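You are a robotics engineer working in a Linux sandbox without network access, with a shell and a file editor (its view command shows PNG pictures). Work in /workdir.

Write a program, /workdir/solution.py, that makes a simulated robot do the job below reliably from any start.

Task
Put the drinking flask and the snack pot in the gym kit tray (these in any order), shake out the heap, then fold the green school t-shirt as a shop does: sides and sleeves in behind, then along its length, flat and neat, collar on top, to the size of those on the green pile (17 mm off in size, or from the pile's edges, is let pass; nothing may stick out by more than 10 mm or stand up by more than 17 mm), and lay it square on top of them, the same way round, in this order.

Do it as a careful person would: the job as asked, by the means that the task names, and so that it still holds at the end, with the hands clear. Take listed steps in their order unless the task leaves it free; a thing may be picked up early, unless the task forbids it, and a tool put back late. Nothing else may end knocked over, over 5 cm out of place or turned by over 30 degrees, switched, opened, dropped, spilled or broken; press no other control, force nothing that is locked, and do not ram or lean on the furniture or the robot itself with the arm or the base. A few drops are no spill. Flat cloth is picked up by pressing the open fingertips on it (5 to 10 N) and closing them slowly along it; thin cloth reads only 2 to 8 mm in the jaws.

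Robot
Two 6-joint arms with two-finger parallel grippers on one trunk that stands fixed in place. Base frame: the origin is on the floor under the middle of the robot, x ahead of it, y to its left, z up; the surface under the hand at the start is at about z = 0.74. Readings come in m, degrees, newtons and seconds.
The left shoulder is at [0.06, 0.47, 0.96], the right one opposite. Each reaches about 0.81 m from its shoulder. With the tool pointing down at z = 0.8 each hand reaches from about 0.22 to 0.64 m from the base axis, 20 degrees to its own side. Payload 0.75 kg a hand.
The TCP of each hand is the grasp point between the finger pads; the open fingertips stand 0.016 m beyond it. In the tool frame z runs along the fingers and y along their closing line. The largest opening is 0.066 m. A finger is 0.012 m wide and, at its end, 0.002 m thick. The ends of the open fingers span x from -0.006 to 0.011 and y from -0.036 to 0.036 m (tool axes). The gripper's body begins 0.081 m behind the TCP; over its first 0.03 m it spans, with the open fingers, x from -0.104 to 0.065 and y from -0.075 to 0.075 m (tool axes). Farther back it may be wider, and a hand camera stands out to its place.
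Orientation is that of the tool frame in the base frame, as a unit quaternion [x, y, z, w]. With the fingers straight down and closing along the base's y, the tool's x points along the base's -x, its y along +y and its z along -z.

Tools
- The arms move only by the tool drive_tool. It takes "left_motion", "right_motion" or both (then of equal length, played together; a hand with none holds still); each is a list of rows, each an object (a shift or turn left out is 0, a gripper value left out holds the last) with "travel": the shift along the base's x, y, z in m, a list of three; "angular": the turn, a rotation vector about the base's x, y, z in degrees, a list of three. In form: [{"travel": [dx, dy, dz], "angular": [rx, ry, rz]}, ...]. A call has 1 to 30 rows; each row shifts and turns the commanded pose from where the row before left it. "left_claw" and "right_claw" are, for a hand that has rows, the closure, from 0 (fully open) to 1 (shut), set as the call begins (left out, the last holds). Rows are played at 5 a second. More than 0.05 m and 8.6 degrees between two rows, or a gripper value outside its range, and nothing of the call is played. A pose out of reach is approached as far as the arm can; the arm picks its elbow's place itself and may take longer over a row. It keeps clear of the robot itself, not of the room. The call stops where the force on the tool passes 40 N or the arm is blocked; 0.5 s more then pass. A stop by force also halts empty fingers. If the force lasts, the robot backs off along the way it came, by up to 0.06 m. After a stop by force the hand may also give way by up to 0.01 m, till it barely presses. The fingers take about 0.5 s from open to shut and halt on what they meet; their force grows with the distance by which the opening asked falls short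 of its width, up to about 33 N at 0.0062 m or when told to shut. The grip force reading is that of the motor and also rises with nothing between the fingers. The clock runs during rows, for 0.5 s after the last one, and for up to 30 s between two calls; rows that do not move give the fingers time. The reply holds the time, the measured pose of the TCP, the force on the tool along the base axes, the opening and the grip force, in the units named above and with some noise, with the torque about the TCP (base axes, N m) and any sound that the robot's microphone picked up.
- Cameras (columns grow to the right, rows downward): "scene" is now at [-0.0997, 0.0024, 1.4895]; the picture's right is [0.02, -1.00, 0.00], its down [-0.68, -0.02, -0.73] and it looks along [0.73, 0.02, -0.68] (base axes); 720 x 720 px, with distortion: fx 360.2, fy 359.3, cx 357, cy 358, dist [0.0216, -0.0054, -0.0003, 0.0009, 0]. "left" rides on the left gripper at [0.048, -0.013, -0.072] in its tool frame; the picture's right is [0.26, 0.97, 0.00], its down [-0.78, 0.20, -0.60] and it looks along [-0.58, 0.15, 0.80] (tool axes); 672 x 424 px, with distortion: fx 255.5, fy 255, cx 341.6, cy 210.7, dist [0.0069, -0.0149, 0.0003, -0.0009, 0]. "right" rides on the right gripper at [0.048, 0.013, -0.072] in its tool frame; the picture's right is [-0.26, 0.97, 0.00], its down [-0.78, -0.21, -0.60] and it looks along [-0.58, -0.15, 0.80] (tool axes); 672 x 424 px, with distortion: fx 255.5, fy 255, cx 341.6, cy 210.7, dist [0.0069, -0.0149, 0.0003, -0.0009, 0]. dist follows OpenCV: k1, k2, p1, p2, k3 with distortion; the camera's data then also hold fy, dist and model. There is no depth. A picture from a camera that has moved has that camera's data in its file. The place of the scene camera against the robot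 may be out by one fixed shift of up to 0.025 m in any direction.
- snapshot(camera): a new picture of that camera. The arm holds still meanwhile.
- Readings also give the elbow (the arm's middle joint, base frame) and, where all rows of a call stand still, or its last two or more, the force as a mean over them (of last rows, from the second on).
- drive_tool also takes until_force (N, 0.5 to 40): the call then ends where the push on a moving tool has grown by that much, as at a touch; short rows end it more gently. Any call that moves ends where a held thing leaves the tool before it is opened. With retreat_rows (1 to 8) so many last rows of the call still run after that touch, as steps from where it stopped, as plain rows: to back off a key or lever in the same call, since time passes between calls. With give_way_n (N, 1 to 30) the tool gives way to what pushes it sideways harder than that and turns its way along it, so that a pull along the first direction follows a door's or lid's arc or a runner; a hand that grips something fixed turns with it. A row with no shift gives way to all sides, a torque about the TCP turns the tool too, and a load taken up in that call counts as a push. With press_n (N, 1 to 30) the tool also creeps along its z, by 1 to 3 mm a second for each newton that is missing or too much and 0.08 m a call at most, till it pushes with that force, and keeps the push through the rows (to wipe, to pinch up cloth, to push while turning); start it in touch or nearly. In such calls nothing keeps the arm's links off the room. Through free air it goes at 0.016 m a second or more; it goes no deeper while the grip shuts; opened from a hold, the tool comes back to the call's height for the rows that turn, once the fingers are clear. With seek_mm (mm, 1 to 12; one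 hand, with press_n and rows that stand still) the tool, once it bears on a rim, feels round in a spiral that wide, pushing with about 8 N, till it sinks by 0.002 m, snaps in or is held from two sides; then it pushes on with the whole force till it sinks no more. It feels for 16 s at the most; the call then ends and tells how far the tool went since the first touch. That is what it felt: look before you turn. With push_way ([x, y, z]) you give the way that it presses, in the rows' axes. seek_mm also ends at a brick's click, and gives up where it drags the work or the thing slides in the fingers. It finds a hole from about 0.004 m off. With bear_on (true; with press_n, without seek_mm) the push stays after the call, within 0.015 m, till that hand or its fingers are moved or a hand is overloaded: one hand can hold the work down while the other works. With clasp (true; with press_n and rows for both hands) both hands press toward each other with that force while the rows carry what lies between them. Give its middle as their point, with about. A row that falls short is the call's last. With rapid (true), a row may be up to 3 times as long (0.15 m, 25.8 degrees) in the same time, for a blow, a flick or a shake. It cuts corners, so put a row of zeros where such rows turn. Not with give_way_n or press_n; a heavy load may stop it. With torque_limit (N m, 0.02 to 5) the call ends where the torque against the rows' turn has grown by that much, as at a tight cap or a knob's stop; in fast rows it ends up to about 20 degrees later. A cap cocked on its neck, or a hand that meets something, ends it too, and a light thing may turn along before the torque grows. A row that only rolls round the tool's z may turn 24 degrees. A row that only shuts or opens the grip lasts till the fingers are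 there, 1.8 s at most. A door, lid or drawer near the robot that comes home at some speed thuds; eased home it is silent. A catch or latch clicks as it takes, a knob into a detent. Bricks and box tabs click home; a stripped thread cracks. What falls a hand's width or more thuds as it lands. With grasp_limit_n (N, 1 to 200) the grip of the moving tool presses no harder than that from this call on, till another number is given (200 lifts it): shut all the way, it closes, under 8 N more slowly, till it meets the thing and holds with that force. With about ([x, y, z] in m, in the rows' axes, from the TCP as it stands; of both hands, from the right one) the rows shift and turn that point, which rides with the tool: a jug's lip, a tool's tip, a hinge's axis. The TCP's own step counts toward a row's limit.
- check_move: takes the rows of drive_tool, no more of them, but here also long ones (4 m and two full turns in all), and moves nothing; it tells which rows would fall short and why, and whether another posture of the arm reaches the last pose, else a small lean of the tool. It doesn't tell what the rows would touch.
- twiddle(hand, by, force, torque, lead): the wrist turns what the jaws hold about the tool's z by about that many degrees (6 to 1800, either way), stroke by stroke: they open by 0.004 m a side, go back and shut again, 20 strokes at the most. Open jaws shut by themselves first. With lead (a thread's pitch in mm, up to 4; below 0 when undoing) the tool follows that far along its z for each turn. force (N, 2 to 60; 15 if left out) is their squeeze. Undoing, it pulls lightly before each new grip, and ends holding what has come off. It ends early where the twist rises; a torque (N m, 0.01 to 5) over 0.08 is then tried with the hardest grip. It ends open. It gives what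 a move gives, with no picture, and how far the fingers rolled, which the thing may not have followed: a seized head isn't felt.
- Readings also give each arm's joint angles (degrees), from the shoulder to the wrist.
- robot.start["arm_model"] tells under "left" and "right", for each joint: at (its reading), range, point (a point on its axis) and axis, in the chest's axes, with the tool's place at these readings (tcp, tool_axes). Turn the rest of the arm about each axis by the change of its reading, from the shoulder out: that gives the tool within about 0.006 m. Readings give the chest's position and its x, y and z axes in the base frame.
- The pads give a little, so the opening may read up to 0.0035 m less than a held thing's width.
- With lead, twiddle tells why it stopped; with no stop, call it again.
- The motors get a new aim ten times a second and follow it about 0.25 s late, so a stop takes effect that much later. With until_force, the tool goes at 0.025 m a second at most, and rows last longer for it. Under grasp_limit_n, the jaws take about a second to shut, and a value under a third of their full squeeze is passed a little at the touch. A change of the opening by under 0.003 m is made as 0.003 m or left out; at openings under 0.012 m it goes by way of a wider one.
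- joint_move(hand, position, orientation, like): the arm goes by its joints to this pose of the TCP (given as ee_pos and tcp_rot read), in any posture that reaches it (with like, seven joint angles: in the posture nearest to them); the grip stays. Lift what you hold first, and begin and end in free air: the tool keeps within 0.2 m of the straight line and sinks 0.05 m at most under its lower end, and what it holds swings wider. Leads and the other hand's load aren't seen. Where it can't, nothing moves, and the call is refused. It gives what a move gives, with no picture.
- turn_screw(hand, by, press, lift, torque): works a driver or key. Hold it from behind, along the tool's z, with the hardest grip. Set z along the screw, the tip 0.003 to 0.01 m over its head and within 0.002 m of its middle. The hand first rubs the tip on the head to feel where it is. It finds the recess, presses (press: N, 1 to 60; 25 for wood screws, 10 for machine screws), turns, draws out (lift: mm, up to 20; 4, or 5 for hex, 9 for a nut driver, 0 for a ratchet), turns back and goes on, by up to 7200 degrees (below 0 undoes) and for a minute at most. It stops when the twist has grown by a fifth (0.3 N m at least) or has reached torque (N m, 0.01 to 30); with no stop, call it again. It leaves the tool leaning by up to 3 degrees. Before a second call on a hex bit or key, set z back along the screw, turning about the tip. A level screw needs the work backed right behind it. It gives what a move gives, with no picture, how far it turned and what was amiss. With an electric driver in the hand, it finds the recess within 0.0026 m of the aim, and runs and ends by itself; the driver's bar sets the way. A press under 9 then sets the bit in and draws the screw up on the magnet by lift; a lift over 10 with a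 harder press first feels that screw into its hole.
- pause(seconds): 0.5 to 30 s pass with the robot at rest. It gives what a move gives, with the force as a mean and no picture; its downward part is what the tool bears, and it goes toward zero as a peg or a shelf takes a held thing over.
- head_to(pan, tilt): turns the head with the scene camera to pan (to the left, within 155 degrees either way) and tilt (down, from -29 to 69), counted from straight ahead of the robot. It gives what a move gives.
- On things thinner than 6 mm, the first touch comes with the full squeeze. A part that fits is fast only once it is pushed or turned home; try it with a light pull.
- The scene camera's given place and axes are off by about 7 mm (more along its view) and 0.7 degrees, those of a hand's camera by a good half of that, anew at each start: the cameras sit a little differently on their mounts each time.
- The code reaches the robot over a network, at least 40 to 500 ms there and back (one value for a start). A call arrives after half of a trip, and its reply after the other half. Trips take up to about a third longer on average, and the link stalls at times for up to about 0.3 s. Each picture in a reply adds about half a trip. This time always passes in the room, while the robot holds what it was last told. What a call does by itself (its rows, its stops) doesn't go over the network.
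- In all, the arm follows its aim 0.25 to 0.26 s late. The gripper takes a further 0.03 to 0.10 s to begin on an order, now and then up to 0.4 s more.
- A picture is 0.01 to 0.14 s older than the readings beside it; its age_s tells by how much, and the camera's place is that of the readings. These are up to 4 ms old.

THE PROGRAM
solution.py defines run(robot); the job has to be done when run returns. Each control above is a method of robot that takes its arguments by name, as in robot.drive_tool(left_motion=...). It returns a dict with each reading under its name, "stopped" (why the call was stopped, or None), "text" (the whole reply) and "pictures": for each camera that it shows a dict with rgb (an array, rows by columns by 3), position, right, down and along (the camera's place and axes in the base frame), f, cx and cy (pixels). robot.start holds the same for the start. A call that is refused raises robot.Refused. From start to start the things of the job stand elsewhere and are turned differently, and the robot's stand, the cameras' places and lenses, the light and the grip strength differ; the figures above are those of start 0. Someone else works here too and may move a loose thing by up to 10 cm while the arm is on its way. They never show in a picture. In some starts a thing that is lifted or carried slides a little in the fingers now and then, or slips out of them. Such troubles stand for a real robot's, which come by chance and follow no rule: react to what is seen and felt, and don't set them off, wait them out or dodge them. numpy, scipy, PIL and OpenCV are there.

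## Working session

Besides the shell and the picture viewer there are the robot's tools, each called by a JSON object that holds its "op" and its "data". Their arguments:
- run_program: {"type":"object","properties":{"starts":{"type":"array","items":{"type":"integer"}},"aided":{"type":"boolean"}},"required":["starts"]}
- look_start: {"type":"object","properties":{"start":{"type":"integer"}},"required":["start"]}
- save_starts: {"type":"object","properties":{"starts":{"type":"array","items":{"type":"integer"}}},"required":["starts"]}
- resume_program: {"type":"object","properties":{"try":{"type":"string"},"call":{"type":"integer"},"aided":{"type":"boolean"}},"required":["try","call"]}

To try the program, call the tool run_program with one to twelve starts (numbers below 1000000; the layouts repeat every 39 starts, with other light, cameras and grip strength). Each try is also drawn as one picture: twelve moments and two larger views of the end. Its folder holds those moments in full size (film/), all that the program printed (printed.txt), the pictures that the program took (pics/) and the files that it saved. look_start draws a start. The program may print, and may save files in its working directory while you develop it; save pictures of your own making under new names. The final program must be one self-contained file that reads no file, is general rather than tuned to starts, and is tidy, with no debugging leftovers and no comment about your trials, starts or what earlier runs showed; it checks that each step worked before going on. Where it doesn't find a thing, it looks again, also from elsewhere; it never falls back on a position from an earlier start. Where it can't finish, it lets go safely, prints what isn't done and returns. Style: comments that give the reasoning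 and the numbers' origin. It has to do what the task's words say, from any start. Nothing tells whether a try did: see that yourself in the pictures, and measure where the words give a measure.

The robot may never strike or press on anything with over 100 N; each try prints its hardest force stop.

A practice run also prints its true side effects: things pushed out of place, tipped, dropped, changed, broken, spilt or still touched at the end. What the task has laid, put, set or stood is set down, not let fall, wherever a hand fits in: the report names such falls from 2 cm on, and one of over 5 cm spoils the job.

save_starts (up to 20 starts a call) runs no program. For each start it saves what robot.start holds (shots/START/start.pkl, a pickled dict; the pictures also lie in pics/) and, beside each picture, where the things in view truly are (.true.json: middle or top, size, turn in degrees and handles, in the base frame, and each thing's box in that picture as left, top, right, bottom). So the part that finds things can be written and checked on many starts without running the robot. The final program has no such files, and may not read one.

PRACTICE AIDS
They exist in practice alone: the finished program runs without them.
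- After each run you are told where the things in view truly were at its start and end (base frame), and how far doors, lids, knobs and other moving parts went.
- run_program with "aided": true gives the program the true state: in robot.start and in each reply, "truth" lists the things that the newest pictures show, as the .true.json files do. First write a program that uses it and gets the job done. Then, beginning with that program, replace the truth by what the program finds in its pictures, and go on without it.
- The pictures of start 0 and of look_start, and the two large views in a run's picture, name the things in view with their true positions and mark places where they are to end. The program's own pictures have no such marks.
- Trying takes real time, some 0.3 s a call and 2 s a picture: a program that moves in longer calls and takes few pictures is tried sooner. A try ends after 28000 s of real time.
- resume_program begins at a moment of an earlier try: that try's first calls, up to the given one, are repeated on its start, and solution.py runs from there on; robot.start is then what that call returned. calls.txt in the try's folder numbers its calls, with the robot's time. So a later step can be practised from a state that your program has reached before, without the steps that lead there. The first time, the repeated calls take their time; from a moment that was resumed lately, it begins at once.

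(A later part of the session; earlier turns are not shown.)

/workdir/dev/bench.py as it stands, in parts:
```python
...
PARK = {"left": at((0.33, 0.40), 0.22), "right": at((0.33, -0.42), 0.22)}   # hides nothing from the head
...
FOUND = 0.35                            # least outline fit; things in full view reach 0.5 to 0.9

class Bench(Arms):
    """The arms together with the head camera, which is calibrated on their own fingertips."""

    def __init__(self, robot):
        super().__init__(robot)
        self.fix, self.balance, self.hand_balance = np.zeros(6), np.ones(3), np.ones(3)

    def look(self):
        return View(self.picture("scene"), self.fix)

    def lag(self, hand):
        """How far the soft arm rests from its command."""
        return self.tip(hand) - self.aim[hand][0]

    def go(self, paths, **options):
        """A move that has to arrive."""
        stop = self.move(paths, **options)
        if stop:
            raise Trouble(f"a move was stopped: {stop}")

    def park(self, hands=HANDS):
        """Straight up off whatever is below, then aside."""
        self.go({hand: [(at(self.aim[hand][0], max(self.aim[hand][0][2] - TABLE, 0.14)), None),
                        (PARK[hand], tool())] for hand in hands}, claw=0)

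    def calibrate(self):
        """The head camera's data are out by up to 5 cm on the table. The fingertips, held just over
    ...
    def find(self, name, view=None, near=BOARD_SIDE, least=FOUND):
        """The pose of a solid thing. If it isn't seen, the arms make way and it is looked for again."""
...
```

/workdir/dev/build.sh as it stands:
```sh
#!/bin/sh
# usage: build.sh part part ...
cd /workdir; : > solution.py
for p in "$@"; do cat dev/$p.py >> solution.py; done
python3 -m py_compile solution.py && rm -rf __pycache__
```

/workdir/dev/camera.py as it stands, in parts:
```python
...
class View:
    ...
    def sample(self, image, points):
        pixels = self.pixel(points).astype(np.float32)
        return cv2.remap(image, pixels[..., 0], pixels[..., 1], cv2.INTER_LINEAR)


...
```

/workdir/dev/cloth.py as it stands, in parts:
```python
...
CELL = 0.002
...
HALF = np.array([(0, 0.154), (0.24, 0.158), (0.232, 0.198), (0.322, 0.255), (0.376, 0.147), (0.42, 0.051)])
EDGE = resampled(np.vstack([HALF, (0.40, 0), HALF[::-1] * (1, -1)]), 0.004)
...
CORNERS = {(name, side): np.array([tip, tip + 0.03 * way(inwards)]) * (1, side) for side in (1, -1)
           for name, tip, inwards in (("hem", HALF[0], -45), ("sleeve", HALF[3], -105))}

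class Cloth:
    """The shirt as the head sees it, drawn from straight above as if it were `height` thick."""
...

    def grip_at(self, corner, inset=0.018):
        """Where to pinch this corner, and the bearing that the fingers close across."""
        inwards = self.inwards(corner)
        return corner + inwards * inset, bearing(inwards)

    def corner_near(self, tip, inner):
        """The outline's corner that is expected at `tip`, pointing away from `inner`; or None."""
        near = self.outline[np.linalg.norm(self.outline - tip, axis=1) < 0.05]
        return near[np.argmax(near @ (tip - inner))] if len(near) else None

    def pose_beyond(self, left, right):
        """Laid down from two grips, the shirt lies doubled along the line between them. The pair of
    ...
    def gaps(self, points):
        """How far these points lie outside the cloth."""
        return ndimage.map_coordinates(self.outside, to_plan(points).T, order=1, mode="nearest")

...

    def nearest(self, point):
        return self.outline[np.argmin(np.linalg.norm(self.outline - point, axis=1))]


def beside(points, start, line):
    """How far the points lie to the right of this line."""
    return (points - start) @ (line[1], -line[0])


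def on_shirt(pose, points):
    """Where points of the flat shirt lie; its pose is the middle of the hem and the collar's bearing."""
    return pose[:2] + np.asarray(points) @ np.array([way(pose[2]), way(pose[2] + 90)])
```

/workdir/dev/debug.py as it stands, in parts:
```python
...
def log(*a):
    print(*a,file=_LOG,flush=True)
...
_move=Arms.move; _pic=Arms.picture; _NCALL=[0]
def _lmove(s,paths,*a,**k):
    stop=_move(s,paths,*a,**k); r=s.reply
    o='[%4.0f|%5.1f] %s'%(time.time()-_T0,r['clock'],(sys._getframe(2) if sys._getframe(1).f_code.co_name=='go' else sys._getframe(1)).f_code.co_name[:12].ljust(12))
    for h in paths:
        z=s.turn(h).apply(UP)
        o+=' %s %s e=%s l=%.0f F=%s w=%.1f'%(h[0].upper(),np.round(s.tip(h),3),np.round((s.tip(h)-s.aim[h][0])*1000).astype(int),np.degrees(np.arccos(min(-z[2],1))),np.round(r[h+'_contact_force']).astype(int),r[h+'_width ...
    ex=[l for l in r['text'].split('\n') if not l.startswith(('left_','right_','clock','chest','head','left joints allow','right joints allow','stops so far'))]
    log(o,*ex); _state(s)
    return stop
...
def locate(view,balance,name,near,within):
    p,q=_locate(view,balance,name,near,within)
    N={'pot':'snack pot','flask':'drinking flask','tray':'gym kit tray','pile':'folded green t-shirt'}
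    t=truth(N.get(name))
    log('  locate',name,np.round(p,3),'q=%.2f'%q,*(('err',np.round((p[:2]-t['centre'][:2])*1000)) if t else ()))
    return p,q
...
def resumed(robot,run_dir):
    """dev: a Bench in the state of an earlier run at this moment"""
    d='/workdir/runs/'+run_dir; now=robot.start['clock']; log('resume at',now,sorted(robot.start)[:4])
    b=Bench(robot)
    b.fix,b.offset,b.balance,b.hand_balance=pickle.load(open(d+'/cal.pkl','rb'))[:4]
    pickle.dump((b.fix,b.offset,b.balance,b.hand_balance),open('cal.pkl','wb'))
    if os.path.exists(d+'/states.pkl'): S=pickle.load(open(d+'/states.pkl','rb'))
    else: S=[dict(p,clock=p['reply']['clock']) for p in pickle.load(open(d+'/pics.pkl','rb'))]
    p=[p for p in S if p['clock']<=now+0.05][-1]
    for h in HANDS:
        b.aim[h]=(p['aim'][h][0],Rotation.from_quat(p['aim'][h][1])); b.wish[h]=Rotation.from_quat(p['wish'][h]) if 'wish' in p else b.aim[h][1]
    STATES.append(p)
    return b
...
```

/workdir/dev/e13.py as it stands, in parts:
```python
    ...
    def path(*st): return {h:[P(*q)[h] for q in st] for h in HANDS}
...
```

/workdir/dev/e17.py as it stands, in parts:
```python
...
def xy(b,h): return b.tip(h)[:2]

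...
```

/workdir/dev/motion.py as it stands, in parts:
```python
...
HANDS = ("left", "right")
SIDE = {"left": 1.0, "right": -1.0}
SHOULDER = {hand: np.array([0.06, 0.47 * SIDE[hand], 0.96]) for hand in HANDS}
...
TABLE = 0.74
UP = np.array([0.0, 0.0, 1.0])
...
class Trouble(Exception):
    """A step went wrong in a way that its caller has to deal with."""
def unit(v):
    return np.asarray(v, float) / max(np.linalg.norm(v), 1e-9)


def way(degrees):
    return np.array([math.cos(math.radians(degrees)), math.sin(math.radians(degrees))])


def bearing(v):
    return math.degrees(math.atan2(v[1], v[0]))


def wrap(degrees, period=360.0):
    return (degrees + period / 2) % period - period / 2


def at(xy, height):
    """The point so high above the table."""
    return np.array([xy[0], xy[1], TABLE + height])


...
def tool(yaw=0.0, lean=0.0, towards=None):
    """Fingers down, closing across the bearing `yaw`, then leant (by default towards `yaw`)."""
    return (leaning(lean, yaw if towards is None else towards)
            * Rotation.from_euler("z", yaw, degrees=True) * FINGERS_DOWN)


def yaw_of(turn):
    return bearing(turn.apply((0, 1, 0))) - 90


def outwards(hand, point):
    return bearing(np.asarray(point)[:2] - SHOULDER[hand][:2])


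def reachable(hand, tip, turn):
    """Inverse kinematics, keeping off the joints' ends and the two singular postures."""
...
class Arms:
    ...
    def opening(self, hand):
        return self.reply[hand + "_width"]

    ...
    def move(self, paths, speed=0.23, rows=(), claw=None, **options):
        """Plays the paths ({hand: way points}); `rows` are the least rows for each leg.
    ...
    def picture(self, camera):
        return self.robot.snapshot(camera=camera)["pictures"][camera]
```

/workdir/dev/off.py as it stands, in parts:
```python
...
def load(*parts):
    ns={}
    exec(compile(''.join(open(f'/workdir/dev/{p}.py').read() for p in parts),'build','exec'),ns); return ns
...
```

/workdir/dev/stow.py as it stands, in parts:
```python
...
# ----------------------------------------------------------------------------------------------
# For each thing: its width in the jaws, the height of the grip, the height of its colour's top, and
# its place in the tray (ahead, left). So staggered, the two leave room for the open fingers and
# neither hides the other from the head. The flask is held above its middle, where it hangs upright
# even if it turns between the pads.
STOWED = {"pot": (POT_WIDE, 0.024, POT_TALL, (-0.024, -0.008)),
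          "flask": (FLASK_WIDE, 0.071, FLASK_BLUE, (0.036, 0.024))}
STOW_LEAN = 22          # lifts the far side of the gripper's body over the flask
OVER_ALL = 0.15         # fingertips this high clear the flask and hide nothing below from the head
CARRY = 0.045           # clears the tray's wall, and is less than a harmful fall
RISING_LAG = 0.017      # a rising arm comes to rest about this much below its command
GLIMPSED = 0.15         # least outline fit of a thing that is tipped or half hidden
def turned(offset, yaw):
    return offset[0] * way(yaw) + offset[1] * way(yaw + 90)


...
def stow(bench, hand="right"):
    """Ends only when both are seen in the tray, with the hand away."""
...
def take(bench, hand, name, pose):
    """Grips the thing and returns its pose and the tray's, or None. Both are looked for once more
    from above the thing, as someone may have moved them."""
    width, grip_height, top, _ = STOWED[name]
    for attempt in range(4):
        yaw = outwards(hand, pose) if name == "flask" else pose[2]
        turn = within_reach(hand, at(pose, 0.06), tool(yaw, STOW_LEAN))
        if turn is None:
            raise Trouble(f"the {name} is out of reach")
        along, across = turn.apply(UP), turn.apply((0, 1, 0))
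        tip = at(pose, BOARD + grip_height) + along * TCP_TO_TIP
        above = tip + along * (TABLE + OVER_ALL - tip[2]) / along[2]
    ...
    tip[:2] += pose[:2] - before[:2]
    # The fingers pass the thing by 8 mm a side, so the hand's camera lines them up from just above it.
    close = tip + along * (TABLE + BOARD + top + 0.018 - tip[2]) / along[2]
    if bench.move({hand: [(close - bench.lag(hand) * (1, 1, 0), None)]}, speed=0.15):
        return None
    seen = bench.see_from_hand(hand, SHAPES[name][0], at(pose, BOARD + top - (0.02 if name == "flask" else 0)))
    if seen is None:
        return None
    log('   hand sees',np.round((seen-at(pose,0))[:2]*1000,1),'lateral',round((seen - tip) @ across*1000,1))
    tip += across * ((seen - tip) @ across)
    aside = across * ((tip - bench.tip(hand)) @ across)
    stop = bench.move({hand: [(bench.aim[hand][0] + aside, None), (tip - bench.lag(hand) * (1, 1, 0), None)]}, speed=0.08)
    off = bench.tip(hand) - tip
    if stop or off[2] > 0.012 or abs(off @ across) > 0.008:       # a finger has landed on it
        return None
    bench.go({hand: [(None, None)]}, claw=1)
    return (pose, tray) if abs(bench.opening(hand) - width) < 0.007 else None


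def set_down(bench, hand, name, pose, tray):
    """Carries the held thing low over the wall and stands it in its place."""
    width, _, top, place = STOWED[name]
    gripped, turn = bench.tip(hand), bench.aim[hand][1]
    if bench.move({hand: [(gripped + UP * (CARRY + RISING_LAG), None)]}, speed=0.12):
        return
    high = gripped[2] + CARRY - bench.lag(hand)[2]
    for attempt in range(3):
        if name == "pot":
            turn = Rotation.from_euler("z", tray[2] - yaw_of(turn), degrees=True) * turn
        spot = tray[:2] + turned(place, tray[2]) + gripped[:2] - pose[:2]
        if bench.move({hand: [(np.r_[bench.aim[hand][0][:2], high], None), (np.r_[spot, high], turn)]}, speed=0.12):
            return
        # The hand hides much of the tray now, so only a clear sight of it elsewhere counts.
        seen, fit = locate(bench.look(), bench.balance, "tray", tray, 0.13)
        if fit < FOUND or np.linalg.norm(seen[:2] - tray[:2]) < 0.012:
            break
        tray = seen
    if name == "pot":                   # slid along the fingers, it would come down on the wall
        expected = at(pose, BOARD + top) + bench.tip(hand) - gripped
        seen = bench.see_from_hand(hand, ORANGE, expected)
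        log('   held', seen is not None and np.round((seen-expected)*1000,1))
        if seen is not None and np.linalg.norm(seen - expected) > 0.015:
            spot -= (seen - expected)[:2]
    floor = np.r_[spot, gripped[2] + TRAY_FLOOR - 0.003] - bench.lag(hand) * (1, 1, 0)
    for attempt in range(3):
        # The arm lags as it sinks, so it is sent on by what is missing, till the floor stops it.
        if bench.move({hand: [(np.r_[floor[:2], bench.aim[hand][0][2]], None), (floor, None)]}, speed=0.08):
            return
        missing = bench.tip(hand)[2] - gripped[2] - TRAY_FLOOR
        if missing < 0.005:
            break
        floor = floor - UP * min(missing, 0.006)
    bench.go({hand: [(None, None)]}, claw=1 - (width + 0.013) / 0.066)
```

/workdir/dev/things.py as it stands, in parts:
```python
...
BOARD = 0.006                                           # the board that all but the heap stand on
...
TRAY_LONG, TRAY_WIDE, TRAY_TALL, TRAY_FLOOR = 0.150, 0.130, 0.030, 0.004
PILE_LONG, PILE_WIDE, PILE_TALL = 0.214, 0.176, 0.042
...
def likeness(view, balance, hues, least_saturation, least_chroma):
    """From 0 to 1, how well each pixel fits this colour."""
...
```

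```bash
cd /workdir/dev; mkdir -p old; cp handle.py cloth.py stow.py bench.py old/; mv e[0-9]*.py old/
python3 - <<'E'
import re
s=open('cloth.py').read()
s=s.replace('''           for name, tip, inwards in (("hem", HALF[0], -45), ("sleeve", HALF[3], -105))}''','''           for name, tip, inwards in (("hem", HALF[0], -45), ("sleeve", HALF[3], -105))}''')
a=s.index('    def grip_at'); b=s.index('    def corner_near')
s=s[:a]+'''    def tips(self, point):
        """The outline's points that lie farther from `point` than their neighbours, farthest first."""
        far = np.linalg.norm(self.outline - point, axis=1)
        peaks = np.flatnonzero(far == ndimage.maximum_filter1d(far, 41, mode="wrap"))
        return self.outline[peaks[np.argsort(-far[peaks])]]

'''+s[b:]
s=s.replace('''        near = self.outline[np.linalg.norm(self.outline - tip, axis=1) < 0.05]''','''        near = self.outline[np.linalg.norm(self.outline - tip, axis=1) < 0.035]''')
s=s.replace('''    def nearest(self, point):
        return self.outline[np.argmin(np.linalg.norm(self.outline - point, axis=1))]
''','''    def nearest(self, point):
        return self.outline[np.argmin(np.linalg.norm(self.outline - point, axis=1))]

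    def sides(self, pose, stations):
        """How far the cloth reaches to the right and left of the pose's line, at each station along it."""
        along, aside = in_shirt(pose, self.points).T
        bands = [aside[np.abs(along - station) < 0.012] for station in stations]
        return np.array([(band.min(), band.max()) if len(band) else (0, 0) for band in bands]) + (-CELL / 2, CELL / 2)

    def oblong(self, yaw):
        """The shirt with its sides folded in, its length running roughly along `yaw`: the pose of the
        middle of its first end, its length, and its widths from that end to the other."""
        pose = np.r_[self.middle, yaw]
        for _ in range(3):
            first, last = np.percentile(in_shirt(pose, self.points)[:, 0], (0.1, 99.9))
            stations = np.linspace(first + 0.04, last - 0.04, 7)
            sides = self.sides(pose, stations)
            slope, aside = np.polyfit(stations - first, sides.mean(1), 1)
            pose = np.r_[on_shirt(pose, (first, aside)), pose[2] + math.degrees(slope)]
        return pose, last - first, sides[:, 1] - sides[:, 0]
''')
s=s.replace('''    return pose[:2] + np.asarray(points) @ np.array([way(pose[2]), way(pose[2] + 90)])
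''','''    return pose[:2] + np.asarray(points) @ np.array([way(pose[2]), way(pose[2] + 90)])


def in_shirt(pose, points):
    return (np.asarray(points)[..., :2] - pose[:2]) @ np.array([way(pose[2]), way(pose[2] + 90)]).T


def see_shirt(bench, height=0.005):
    return Cloth(bench.look(), bench.balance, bench.pile, height)
''')
open('cloth.py','w').write(s)
s=open('bench.py').read()
s=s.replace('''np.zeros(6), np.ones(3), np.ones(3)
''','''np.zeros(6), np.ones(3), np.ones(3)
        self.pile = None
''')
s=s.replace('''    def park(self''','''    def spot(self, hand):
        return self.tip(hand)[:2]

    def span(self):
        return np.linalg.norm(self.spot("left") - self.spot("right"))

    def press(self, hands, force, rows, **options):
        """Feels down for what is below. The command creeps on under the tips, by 1 mm for 1.2 N."""
        stop = self.move({hand: [(None, None)] for hand in hands}, rows=[rows],
                         press_n=force, push_way=[0, 0, -1], **options)
        for hand in hands:
            self.aim[hand] = (np.r_[self.aim[hand][0][:2], self.tip(hand)[2] - force / 1200], self.aim[hand][1])
        return stop

    def grip(self, hands, opening, rows=4):
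        """The rows move by a hair: in still ones the robot waits up to 5 s on fingers that creep."""
        return self.move({hand: [(self.aim[hand][0] + UP * 0.0004, None)] for hand in hands},
                         rows=[rows], claw=closure(opening))

    def park(self''')
s=s.replace('''class Bench(Arms):''','''def closure(opening):
    return 1 - min(opening / 0.066, 1)


class Bench(Arms):''')
open('bench.py','w').write(s)
E
cat > handle.py <<'E'


# ----------------------------------------------------------------------------------------------
# Handling cloth
# ----------------------------------------------------------------------------------------------
NEAR_EDGE = 0.25        # nearer than this, an upright gripper would meet the robot's own platform
PINCH_REACH = 0.70      # from the shoulder; farther out the fingers lean too much for a firm pinch
HOLDS, FIRM = 0.0008, 0.002     # empty jaws read 0, a pinch of front and back together 2.4 mm or more
PINCH, INSET = 0.04, 0.016      # the opening for a pinch, and how far in from the edge its middle lies
ASIDE = {"left": (0.33, 0.36), "right": (0.33, -0.32)}      # from here the hands hide none of the shirt


def in_reach(hand, xy):
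    return xy[0] > NEAR_EDGE and np.linalg.norm(xy - SHOULDER[hand][:2]) < PINCH_REACH


def pinch_turn(hand, xy, yaw):
    """The tool's turn for a pinch: both fingertips level, closing as nearly across `yaw` as the
    reach allows."""
    out = outwards(hand, xy)
    options = [(abs(wrap(out + aside - yaw, 180)) + 0.2 * abs(aside) + lean + 2 * max(lean - 30, 0), out + aside, lean)
               for aside in range(-90, 91, 6) for lean in range(0, 51, 2)]
    for _, yaw, lean in sorted(options):
        if xy[0] > NEAR_EDGE + 0.002 * lean * way(yaw)[0]:
            turn = tool(yaw, lean)
            if all(reachable(hand, at(xy, height), turn) for height in (-0.01, 0.02)):
                return turn
    raise Trouble("the cloth is out of reach")


def pinch(bench, poses, opening, floor=0.0):
    """Presses the open fingertips on the cloth and shuts them. poses: {hand: (xy, turn)}.
    Returns the hands that hold cloth."""
    bench.go({hand: [(at(bench.aim[hand][0], max(bench.aim[hand][0][2] - TABLE, 0.07)), None),
                     (at(xy, floor + 0.09), turn), (at(xy, floor + 0.03), None)] for hand, (xy, turn) in poses.items()},
             claw=closure(opening))
    # The tips touch at a reading up to 7 mm off the table's height, so the last bit goes by feel.
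    bench.move({hand: [(at(xy, floor + 0.008) - bench.lag(hand), None)] for hand, (xy, _) in poses.items()}, speed=0.06)
    bench.press(poses, 7, rows=5)
    for attempt in range(3):
        bench.grip(poses, 0, rows=6)
        if all(bench.opening(hand) < 0.02 for hand in poses):
            break
    return [hand for hand in holding(bench, poses) if bench.opening(hand) > FIRM]


def take_hold(bench, grips):
    """Pinches the cloth's edge. grips: {hand: (point on the edge, way inwards, yaw)}. A hand that
    gets too little tries again, wider and farther in."""
    for attempt in range(3):
        spots = {hand: point + inwards * (INSET + 0.006 * attempt) for hand, (point, inwards, _) in grips.items()}
        got = pinch(bench, {hand: (spots[hand], pinch_turn(hand, spots[hand], grips[hand][2])) for hand in grips},
                    PINCH + 0.005 * attempt)
        grips = {hand: grip for hand, grip in grips.items() if hand not in got}
        if not grips:
            return
        log('MISSED', list(grips))  #dbg
        let_go(bench, grips)
    raise Trouble("the fingers get no hold of the cloth")


def tip_grip(cloth, point):
    inwards = cloth.inwards(point)
    return point, inwards, bearing(inwards)


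def holding(bench, hands=HANDS):
    return [hand for hand in hands if HOLDS < bench.opening(hand) < 0.025]


def carry(bench, paths, **options):
    """A move at whose end all its hands must still hold the cloth."""
    bench.go(paths, **options)
    if len(holding(bench, paths)) < len(paths):
        raise Trouble("the shirt has slipped from the fingers")


def let_go(bench, hands, opening=0.03):
    for attempt in range(4):            # a gripper may start late
        hands = [hand for hand in hands if bench.opening(hand) < opening - 0.004]
        if hands:
            bench.grip(hands, opening + 0.001 * attempt, rows=3)


def wipe_off(bench, direction, ends=None):
    """The fingers open a little and leave sideways, which lays down the cloth that stood between them."""
    let_go(bench, HANDS, 0.016)
    ends = ends or {hand: aloft(hand, ASIDE[hand], 0.15) for hand in HANDS}
    bench.go({hand: [(bench.aim[hand][0] + np.r_[direction * 0.025, rise], None) for rise in (0.02, 0.08)] + [ends[hand]]
              for hand in HANDS})


def aloft(hand, xy, height, yaw=None):
    """A way point whose tool leans outwards the more the higher and farther it is, which keeps the
    wrist bent by some 35 degrees and the elbow well short of straight."""
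    lean = 115 * height + 120 * max(np.linalg.norm(xy - SHOULDER[hand][:2]) - 0.52, 0)
    return at(xy, height), tool(outwards(hand, xy) if yaw is None else yaw, lean, outwards(hand, xy))


def abreast(ys, stations, yaws=None):
    """Paths through the stations (x, height) that keep each hand at its y."""
    return {hand: [aloft(hand, (x, ys[hand]), height, yaws and yaws[hand]) for x, height in stations] for hand in HANDS}


def hang(bench, paths, shakes):
    """Lifts the shirt along these paths and shakes it out."""
    carry(bench, {hand: [(bench.aim[hand][0] + UP * 0.09, None)] + path for hand, path in paths.items()})
    carry(bench, {hand: [(bench.aim[hand][0] - UP * 0.1, None), (None, None),
                         (bench.aim[hand][0], None), (None, None)] * shakes for hand in paths}, speed=0.7, rapid=True)


def spread(bench, paths):
    """Swings the hanging shirt out, so that its lower end lands first, and draws it flat."""
    carry(bench, paths, speed=0.7, rows=[2, 2, 2, 3, 4], rapid=True)
E
cat > unfold.py <<'E'


# ----------------------------------------------------------------------------------------------
# Shaking out the heap
# ----------------------------------------------------------------------------------------------
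PACKET_WIDE, PACKET_LONG = 0.186, 0.224     # the shirts on the pile, as the head measures them
FOLD_LINE = 0.100       # where to pinch for a side fold; the crease comes to lie some 7 mm farther in


def draw_out(bench):
    """The left hand lifts the shirt, shakes it and draws it across the table. What trails is the
    point farthest from the grip, so a corner of the hem or the end of a sleeve."""
    start, end = np.array([0.43, -0.04]), np.array([0.31, 0.39])

    def over(share, height):
        return aloft("left", start + (end - start) * share, height)

    hang(bench, {"left": [over(0.25, 0.56)]}, shakes=2)
    carry(bench, {"left": [over(0, 0.54), over(0.08, 0.42), over(0.55, 0.17), over(1, 0.025)]})


def take_both_ends(bench):
    cloth = see_shirt(bench, 0.012)
    # On its far side the heap's outline is that of its top, with bare table at the seeming place.
    corners = [point for point in cloth.corners(0.03)[0] if cloth.inwards(point)[0] > -0.6]
    tips = sorted(corners, key=lambda point: -np.linalg.norm(point - cloth.middle)) + [cloth.nearest(SHOULDER["left"][:2])]
    for attempt in range(3):
        tips = [point for point in tips if in_reach("left", point)]
        if not tips:
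            raise Trouble("the shirt is out of reach")
        log('ONE', np.round(tips[0], 3))  #dbg
        take_hold(bench, {"left": tip_grip(cloth, tips[0])})
        draw_out(bench)
        cloth = see_shirt(bench)
        tips = cloth.tips(bench.spot("left"))
        lengths = np.linalg.norm(tips - bench.spot("left"), axis=1)
        log('strip', np.round(tips[:3], 3).tolist(), np.round(lengths[:3], 3))  #dbg
        # A strip much shorter than the shirt's diagonal, 0.52 m, hangs from its middle or is doubled.
        ends = [point for point in tips[lengths > max(lengths[0] - 0.04, 0.36)] if in_reach("right", point)]
        if ends:
            return take_hold(bench, {"right": tip_grip(cloth, ends[0])})
        let_go(bench, ["left"])
    raise Trouble("the heap does not come apart")


def lay_by_ends(bench):
    """Held by two points, the shirt is shaken, flung forward and drawn in."""
    ys = {"right": -0.15, "left": bench.span() + 0.01 - 0.15}
    hang(bench, abreast(ys, [(0.42, 0.46)]), shakes=2)
    paths = abreast(ys, [(0.58, 0.40), (0.55, 0.30), (0.48, 0.17), (0.38, 0.08), (NEAR_EDGE + 0.01, 0.02)])
    paths["left"][-1][0][:2] += (0.035, -0.02)      # slack, or it would spring away when one hand lets go
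    spread(bench, paths)


def better_grip(bench, cloth):
    """Which hand is to take which part of the shirt next, and by what grip; None if the shirt's parts
    can't be told. The aim is the right hand on a corner of the hem, the left on the shoulder above it."""
    left, right = bench.spot("left"), bench.spot("right")
    pose, misfit = cloth.pose_beyond(left, right)
    log('found', round(misfit, 4), np.round(pose, 3), np.round(in_shirt(pose, [left, right]), 3).tolist())  #dbg
    if misfit > 0.009:
        return None
    left_side, right_side = np.copysign(1, in_shirt(pose, [left, right])[:, 1])
    if np.linalg.norm(in_shirt(pose, right) - CORNERS["hem", right_side][0]) < 0.07:
        wishes = [("left", "shoulder", right_side), ("left", "sleeve", -right_side)]
    else:
        wishes = [("right", "hem", -left_side), ("left", "sleeve", -right_side),
                  ("right", "sleeve", -left_side), ("right", "hem", left_side)]
    for hand, part, side in wishes:
        if part == "shoulder":
            tip = on_shirt(pose, (0.40, FOLD_LINE * side))
            point, inwards = cloth.nearest(tip), unit(right - tip)
        else:
            tip, inner = on_shirt(pose, CORNERS[part, side])
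            point, inwards = cloth.corner_near(tip, inner), unit(inner - tip)
        if (point is not None and np.linalg.norm(point - tip) < 0.035 and in_reach(hand, point)
                and beside(point, right, unit(left - right)) > 0.1):
            return hand, part, (point, inwards, bearing(inwards))
    return None


def shake_out(bench):
    """Lays the shirt down and changes one grip for a better one, till it is held along one side."""
    take_both_ends(bench)
    longest_held = "left"
    for attempt in range(6):
        lay_by_ends(bench)
        cloth = see_shirt(bench)
        choice = better_grip(bench, cloth)
        if choice is None:
            other = HANDS[1 - HANDS.index(longest_held)]
            tips = [point for point in cloth.tips((0.0, bench.spot(other)[1])) if in_reach(longest_held, point)
                    and np.linalg.norm(point - bench.spot(other)) > 0.26 and point[0] > 0.36]
            if not tips:
                break
            choice = longest_held, "tip", tip_grip(cloth, tips[0])
        hand, part, grip = choice
        log('NEXT', hand, part, np.round(grip[0], 3))  #dbg
        let_go(bench, [hand])
        take_hold(bench, {hand: grip})
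        if part == "shoulder":
            return
        longest_held = HANDS[1 - HANDS.index(hand)]
    raise Trouble("the shirt does not fall open")
E
cat > fold.py <<'E'


# ----------------------------------------------------------------------------------------------
# Folding
# ----------------------------------------------------------------------------------------------
# The shirt lies across the table, collar to the left. NEAR and FAR are its two sides as signs.
NEAR, FAR = 1, -1
SLIDE = 3               # newtons: enough to take the cloth along, which slides on the table as a whole


def print_faces_robot(bench):
    view, left, right = bench.look(), bench.tip("left"), bench.tip("right")
    share, drop = np.meshgrid(np.linspace(0.2, 0.8, 50), np.linspace(0.0, 0.25, 70))
    sheet = right + (left - right) * share[..., None] - UP * drop[..., None]
    sun = view.sample(likeness(view, bench.balance, (35, 85), 0.3, 20), sheet) > 0.5
    log('sun cells', sun.sum())  #dbg
    return sun.sum() > 25       # the whole of the printed sun fills some 300 of these cells


def lay_by_side(bench, face_down, faces_robot=None):
    """Held at hem and shoulder, the shirt hangs with what lies beyond the grips folded over. It is laid
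    towards the robot or away, whichever gives the wanted face. Returns the side that lies open."""
    ys = {"right": -0.085, "left": bench.span() + 0.012 - 0.085}
    swing = 90 - bearing(bench.spot("left") - bench.spot("right"))      # the fingers turn with the fold
    out = {hand: outwards(hand, (0.45, ys[hand])) for hand in HANDS}
    yaws = {hand: out[hand] + np.clip(wrap(yaw_of(bench.wish[hand]) + swing - out[hand]), -100, 100) for hand in HANDS}
    hang(bench, abreast(ys, [(0.42, 0.46)], yaws), shakes=1)
    if faces_robot is None:
        faces_robot = print_faces_robot(bench)
    if faces_robot == face_down:
        free, stations = FAR, [(0.63, 0.42), (0.61, 0.32), (0.52, 0.18), (0.40, 0.07), (0.285, 0.01)]
    else:
        free, stations = NEAR, [(0.26, 0.42), (0.28, 0.32), (0.37, 0.18), (0.49, 0.07), (0.605, 0.01)]
    paths = abreast(ys, stations, yaws)
    for hand in HANDS:
        paths[hand][-1][0][1] -= SIDE[hand] * 0.005
    spread(bench, paths)
    return free


def first_side(bench):
    """Lifted face up by a fold line, the shirt lets that side and its sleeve drop behind it. It ends
    face down with them on top. Returns its picture, its pose, its open side and where the crease is."""
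    face_down, faces_robot = False, None
    for attempt in range(6):
        free = lay_by_side(bench, face_down, faces_robot)
        hem, yaw = bench.spot("right"), bearing(bench.spot("left") - bench.spot("right"))
        wipe_off(bench, np.array([free, 0.0]))
        cloth, edge = see_shirt(bench), EDGE[EDGE[:, 1] * free > 0.03 - FOLD_LINE]
        pose = cloth.fit(np.r_[hem + turned((-0.015, FOLD_LINE * free), yaw), yaw], edge)
        astray = np.mean(np.abs(cloth.gaps(on_shirt(pose, edge))) > 0.012)
        crease = (cloth.sides(pose, np.linspace(0.03, 0.36, 7)) * -free).max(1)
        log('FLAT', face_down, free, np.round(pose, 3), 'astray', round(astray, 2), 'crease', np.round(crease, 3), 'sun', len(cloth.sun))  #dbg
        if astray > 0.45:
            raise Trouble("the shirt does not lie flat")
        if face_down and astray < 0.2 and np.abs(crease - PACKET_WIDE / 2).max() < 0.02:
            return cloth, pose, free, np.median(crease)
        grips = {}
        for hand, end, sense in (("right", 0.0, 1), ("left", 0.40, -1)):
            inwards = way(pose[2]) * sense
            line = on_shirt(pose, (end, FOLD_LINE * free)) + np.arange(-0.03, 0.04, 0.001)[:, None] * inwards
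            grips[hand] = (line[np.argmax(cloth.gaps(line) < 0)], inwards, bearing(inwards))
        take_hold(bench, grips)
        faces_robot = face_down == (free == NEAR)
        face_down = not face_down
    raise Trouble("the first side does not fold")


def second_side(bench, cloth, pose, free, crease):
    """Turns the open side over by the sleeve's tip and the hem's corner. The fingers close across the
    fold, so that the cloth has only to bend at their ends, not to twist."""
    out, grips = way(pose[2] + 90) * free, {}
    for hand, part in (("left", "sleeve"), ("right", "hem")):
        tip, inner = on_shirt(pose, CORNERS[part, free])
        corner = cloth.corner_near(tip, inner)
        if corner is None:
            raise Trouble(f"the {part} is not where it should be")
        log('SIDE2', np.round(in_shirt(pose, corner), 3))  #dbg
        grips[hand] = (corner, unit(inner - tip), pose[2])
    take_hold(bench, grips)
    paths = {}
    for hand in HANDS:
        # What comes over ends at the point where the inner finger came down.
        start = bench.spot(hand)
        beyond = (start - pose[:2]) @ out - (PACKET_WIDE - crease)
        reach = beyond - PINCH / 2
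        paths[hand] = [(at(start - out * (beyond + reach) * share, rise * reach + above), None) for share, rise, above in
                       ((0.15, 0.45, 0.025), (0.5, 0.75, 0.025), (0.85, 0.4, 0.016), (1, 0, 0.012))]
    carry(bench, paths, speed=0.13, rows=[2, 3, 3, 2])
    bench.look()  #dbg
    wipe_off(bench, -out, {hand: (PARK[hand], tool(-30 * SIDE[hand])) for hand in HANDS})


def see_strip(bench, yaw):
    cloth = see_shirt(bench, 0.008)
    pose, length, widths = cloth.oblong(yaw)
    log('STRIP', np.round(pose, 3), round(length, 3), np.round(widths, 3))  #dbg
    if abs(length - 0.42) > 0.03 or np.abs(widths - PACKET_WIDE).max() > 0.03:
        raise Trouble("the sides are not folded in neatly")
    return cloth, pose, length


def turn_strip(bench):
    """Both hands reach both of its ends only if it lies straight ahead. So the shut fingers press on
    it and slide it round, till the collar is at the table's near edge."""
    _, pose, length = see_strip(bench, 90)
    start, end = on_shirt(pose, (length / 2, 0)), np.array([0.235 + length / 2, 0.0])

    def hands_at(share, heights):
        yaw = pose[2] + (180 - pose[2]) * share
        # On the way its corners stay clear of the platform and of the board.
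        x = max(start[0] + (end[0] - start[0]) * share, 0.235 + np.abs(way(yaw)) @ (length / 2, PACKET_WIDE / 2))
        middle = np.array([x, end[1] + (start[1] - end[1]) * math.cos(share * math.pi / 2)])
        spots = {hand: middle + way(yaw) * 0.125 * SIDE[hand] for hand in HANDS}
        return {hand: (at(spots[hand], heights[hand]), tool(yaw - 135 - 50 * SIDE[hand], 10, outwards(hand, spots[hand])))
                for hand in HANDS}

    above, low = (hands_at(0, dict.fromkeys(HANDS, height)) for height in (0.1, 0.04))
    bench.go({hand: [above[hand], low[hand]] for hand in HANDS}, claw=1)
    bench.move({hand: [(at(low[hand][0], 0.014) - bench.lag(hand), None)] for hand in HANDS}, speed=0.06)
    bench.press(HANDS, SLIDE, rows=4)
    steps = [hands_at(share, {hand: bench.aim[hand][0][2] - TABLE for hand in HANDS}) for share in np.arange(1, 7) / 6]
    bench.go({hand: [step[hand] for step in steps] for hand in HANDS}, speed=0.09, press_n=SLIDE, push_way=[0, 0, -1])
    bench.go({hand: [(bench.aim[hand][0] + UP * 0.09, None), (at((0.40, 0.22 * SIDE[hand]), 0.15), tool(-50 * SIDE[hand], 15))]
              for hand in HANDS})


def fold_length(bench):
    """The hem goes over onto the shoulders, so the sleeves stay flat where they lie."""
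    cloth, pose, length = see_strip(bench, 0)
    sides = cloth.sides(pose, [length - 0.03])[0]
    along, aside = in_shirt(pose, cloth.points).T
    grips = {}
    for hand, side in zip(("right", "left"), sides):
        line = side - 0.02 * SIDE[hand]
        grips[hand] = (on_shirt(pose, (along[np.abs(aside - line) < 0.008].max(), line)), -way(pose[2]), pose[2] + 90)
    take_hold(bench, grips)
    # The crease takes up 14 mm of the length. Drawn out a little first, the strip leaves room at the
    # platform for the next grip.
    drawn = 0.03
    reach = length + 0.014 - PACKET_LONG - 0.014 - (INSET + PINCH / 2)
    end = drawn + PACKET_LONG - reach
    paths = {}
    for hand in HANDS:
        start, line = in_shirt(pose, bench.spot(hand))
        line -= sides.mean()
        turns = [None] + [tool(pose[2] - SIDE[hand] * yaw, lean) for yaw, lean in ((65, 40), (80, 32), (95, 26), (105, 24), (110, 24))]
        stations = [(start + drawn, 0.025)] + [(end + reach * ahead, reach * rise + 0.022) for ahead, rise in
                                              ((1.7, 0.55), (1.1, 0.78), (0.5, 0.58), (0.15, 0.24), (0, 0))]
        paths[hand] = [(at(on_shirt(pose, (ahead, line + sides.mean() * ahead / length)), height), turn)
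                       for (ahead, height), turn in zip(stations, turns)]
    carry(bench, {hand: path[:3] for hand, path in paths.items()}, speed=0.14); bench.look()  #dbg
    paths = {hand: path[3:] for hand, path in paths.items()}  #dbg
    carry(bench, paths, speed=0.14)
    bench.look()  #dbg
    wipe_off(bench, -way(pose[2]), {hand: (at((0.33, 0.19 * SIDE[hand]), 0.13), side_turn(hand, 0, 0, 15)) for hand in HANDS})


def side_turn(hand, yaw, roll, lean, towards=None):
    """The tool's turn for holding a side edge, one finger above and one below it. `roll` runs from
    0 to 180 degrees as the cloth is turned over."""
    return tool(yaw - SIDE[hand] * (180 - roll), lean, yaw - 90 * SIDE[hand] if towards is None else towards)


HELD_FROM_END, HELD_IN = 0.062, 0.020       # the side grips: from the collar's end, and in from the edge


def take_packet(bench):
    """The hands take the face-down packet by its sides, where they get both hem and shoulders."""
    cloth = see_shirt(bench, 0.012)
    pose, length, widths = cloth.oblong(0)
    log('PACKET', np.round(pose, 3), round(length, 3), np.round(widths, 3))  #dbg
    if abs(length - PACKET_LONG) > 0.03 or np.abs(widths - PACKET_WIDE).max() > 0.03:
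        raise Trouble("the length is not folded neatly")
    sides = dict(zip(("right", "left"), cloth.sides(pose, [HELD_FROM_END])[0]))
    poses = {hand: (on_shirt(pose, (HELD_FROM_END, sides[hand] - HELD_IN * SIDE[hand])), side_turn(hand, pose[2], 0, 12))
             for hand in HANDS}
    if len(pinch(bench, poses, 0.06, floor=0.008)) < 2:
        raise Trouble("the fingers get no hold of the folded shirt")
    bench.picture("left"); bench.picture("right"); bench.look()  #dbg
    return pose, length


def lay_on_pile(bench):
    """Lifted by its open end, the packet hangs with its flaps locked in. Its crease is set on the
    pile's near edge and the collar laid down away from the robot, which turns it face up."""
    pose, length = take_packet(bench)
    hanging, half = length - HELD_FROM_END, bench.span() / 2
    start = np.r_[(bench.spot("left") + bench.spot("right")) / 2, pose[2]]

    def hands_at(frame, ahead, height, roll, lean):
        spots = {hand: on_shirt(frame, (ahead, half * SIDE[hand])) for hand in HANDS}
        # The left arm is nearly at its full length over the pile, and must point the way it reaches.
        towards = {"right": None, "left": outwards("left", spots["left"]) if frame is not start else None}
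        return {hand: (at(spots[hand], height), side_turn(hand, frame[2], roll, lean, towards[hand])) for hand in HANDS}

    def follow(steps, speed):
        carry(bench, {hand: [step[hand] for step in steps] for hand in HANDS}, speed=speed)

    over = PILE_TALL + BOARD + hanging + 0.045
    follow([hands_at(start, 0.01, 0.06, 25, 30), hands_at(start, 0.07, 0.14, 60, 45), hands_at(start, 0.07, over, 90, 50)], 0.13)
    seen, fit = locate(bench.look(), bench.balance, "pile", bench.pile, 0.13)
    if fit > FOUND and np.linalg.norm(seen[:2] - bench.pile[:2]) > 0.012:
        bench.pile = seen
    crease = np.r_[on_shirt(bench.pile, (-length / 2, 0)), bench.pile[2]]

    def arc(frame, angle, slack=0.0, lean=58):
        ahead, rise = way(angle) * (hanging - 0.01 - slack)
        return hands_at(frame, 0.01 + ahead, PILE_TALL + BOARD + 0.01 + rise, 180 - angle, lean)

    # Where the left hand falls short, the packet is laid a little askew and let go a little higher.
    for ease in np.arange(0, 3, 0.1):
        askew, angle = crease + (0, 0.004 * min(ease, 1), 3 * ease), 8 + 8 * min(ease, 1)
        leans = [lean for lean in range(52, 68) if reachable("left", *arc(askew, angle, 0, lean)["left"])]
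        if leans:
            break
    else:
        raise Trouble("the pile is out of the left hand's reach")
    log('EASE', round(ease, 1), leans, 'pile', np.round(bench.pile, 3), 'half', round(half, 3))  #dbg
    follow([hands_at(askew, 0.01, over, 90, 55)], 0.14)
    bench.look()  #dbg
    follow([arc(askew, 90, 0.012), arc(askew, 65, 0.012), arc(askew, 40, 0.010)], 0.1)
    bench.look()  #dbg
    follow([arc(askew, angle + 8, 0.005, leans[-1]), arc(askew, angle, 0, leans[-1])], 0.07)
    bench.look(); bench.picture("left"); bench.picture("right")  #dbg
    for hand in HANDS:
        if hand == "right":
            carry(bench, {hand: [arc(crease, 8)[hand]]}, speed=0.04)
        let_go(bench, [hand], 0.028)
        back = bench.aim[hand][0] - bench.turn(hand).apply(UP) * (0.06, 0.06, 0.04)
        bench.go({hand: [(back, None), (back + UP * 0.05, None)]}, speed=0.12)
        bench.look()  #dbg
    bench.go({"left": [(at((0.38, -0.02), 0.12), tool(-90, 35))], "right": [(PARK["right"] + (0, -0.13, 0), tool(0))]}, claw=0)
    bench.look(); bench.picture("left")  #dbg


def fold_shirt(bench):
    bench.pile = bench.find("pile", near=((0.38, -0.31), 0.13))
    pickle.dump(bench.pile, open('pile.pkl', 'wb'))  #dbg
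    shake_out(bench)
    second_side(bench, *first_side(bench))
    turn_strip(bench)
    fold_length(bench)
    lay_on_pile(bench)
E
python3 - <<'E'
s=open('/workdir/dev/stow.py').read()
s=s.replace('''# For each thing: its width in the jaws, the height of the grip, the height of its colour's top, and
# its place in the tray (ahead, left).''','''# For each thing: its width in the jaws, the height of the grip, the height of its colour's top, how
# far it can slide down in the fingers and still be held, and its place in the tray (ahead, left).''')
s=s.replace('''POT_TALL, (-0.024''','''POT_TALL, 0.022, (-0.024''').replace('''FLASK_BLUE, (0.036''','''FLASK_BLUE, 0.048, (0.036''')
s=s.replace('''CARRY = 0.045           # clears the tray's wall, and is less than a harmful fall
''','')
s=s.replace("width, grip_height, top, _ = STOWED[name]","width, grip_height, top, _, _ = STOWED[name]")
s=s.replace("    log('   hand sees',np.round((seen-at(pose,0))[:2]*1000,1),'lateral',round((seen - tip) @ across*1000,1))\n","")
s=s.replace('''    bench.go({hand: [(None, None)]}, claw=1)
''','''    bench.grip([hand], 0, rows=6)
''')
a=s.index('def set_down')
s=s[:a]+'''def set_down(bench, hand, name, pose, tray):
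    """Carries the held thing over the wall, high enough even if it slides, and stands it in its place."""
    width, _, top, slide, place = STOWED[name]
    gripped, turn, lift = bench.tip(hand), bench.aim[hand][1], TRAY_TALL + slide + 0.005
    if bench.move({hand: [(gripped + UP * (lift + RISING_LAG), None)]}, speed=0.12):
        return
    high = gripped[2] + lift - bench.lag(hand)[2]
    for attempt in range(3):
        if name == "pot":
            turn = Rotation.from_euler("z", tray[2] - yaw_of(turn), degrees=True) * turn
        spot = tray[:2] + turned(place, tray[2]) + gripped[:2] - pose[:2]
        if bench.move({hand: [(np.r_[bench.aim[hand][0][:2], high], None), (np.r_[spot, high], turn)]}, speed=0.12):
            return
        # The hand hides much of the tray now, so only a clear sight of it elsewhere counts.
        seen, fit = locate(bench.look(), bench.balance, "tray", tray, 0.13)
        if fit < FOUND or np.linalg.norm(seen[:2] - tray[:2]) < 0.012:
            break
        tray = seen
    # How low it hangs is not known, so it goes down by feel from where it could first touch.
    low = np.r_[spot, gripped[2] + TRAY_FLOOR + slide] - bench.lag(hand) * (1, 1, 0)
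    if bench.move({hand: [(np.r_[low[:2], bench.aim[hand][0][2]], None), (low, None)]}, speed=0.08):
        return
    for attempt in range(5):
        before = bench.tip(hand)[2]
        bench.press([hand], 3, rows=8)
        if before - bench.tip(hand)[2] < 0.004 or bench.tip(hand)[2] < gripped[2] + TRAY_FLOOR + 0.002:
            break
    bench.grip([hand], width + 0.013)
'''
open('/workdir/dev/stow.py','w').write(s)
s=open('/workdir/dev/debug.py').read()
s=s.replace("sys._getframe(2) if sys._getframe(1).f_code.co_name=='go' else sys._getframe(1)","_caller()")
s=s.replace("def _lmove(","def _caller():\n    f=sys._getframe(2)\n    while f.f_code.co_name in('go','carry','follow'): f=f.f_back\n    return f\ndef _lmove(")
s=s.replace("    if os.path.exists(d+'/states.pkl')","    if os.path.exists(d+'/pile.pkl'): b.pile=pickle.load(open(d+'/pile.pkl','rb')); pickle.dump(b.pile,open('pile.pkl','wb'))\n    if os.path.exists(d+'/states.pkl')")
open('/workdir/dev/debug.py','w').write(s)
E
cat > m1.py <<'E'

@guarded
def run(robot):
    b=Bench(robot); b.calibrate()
    pickle.dump((b.fix,b.offset,b.balance,b.hand_balance),open('cal.pkl','wb'))
    stow(b); fold_shirt(b); print('done')
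E
cat > b.sh <<'E'
#!/bin/sh
/workdir/dev/build.sh motion camera things bench stow cloth handle unfold fold debug "$@"
E
chmod +x b.sh; ./b.sh m1; cat /tmp/t/d17.py
```

```text
exec(open('/tmp/t/dry.py').read())
polys=[[(.268,-.1),(.435,-.1),(.435,.32),(.268,.32)],[(.26,-.125),(.68,-.105),(.67,.065),(.255,.045)],[(.30,-.12),(.52,-.11),(.51,.06),(.295,.05)]]
def see(h=0): return synth(np.array(polys.pop(0)))
b.go({h:[aloft(h,np.array([0.33,0.34*SIDE[h]+0.02]),0.15)] for h in HANDS}); pile=np.array([0.373,-0.312,6.0])
turn_strip(b,see,90.5,-0.03,183); fold_over(b,see,3); drag_on(b,see,3,pile)
```

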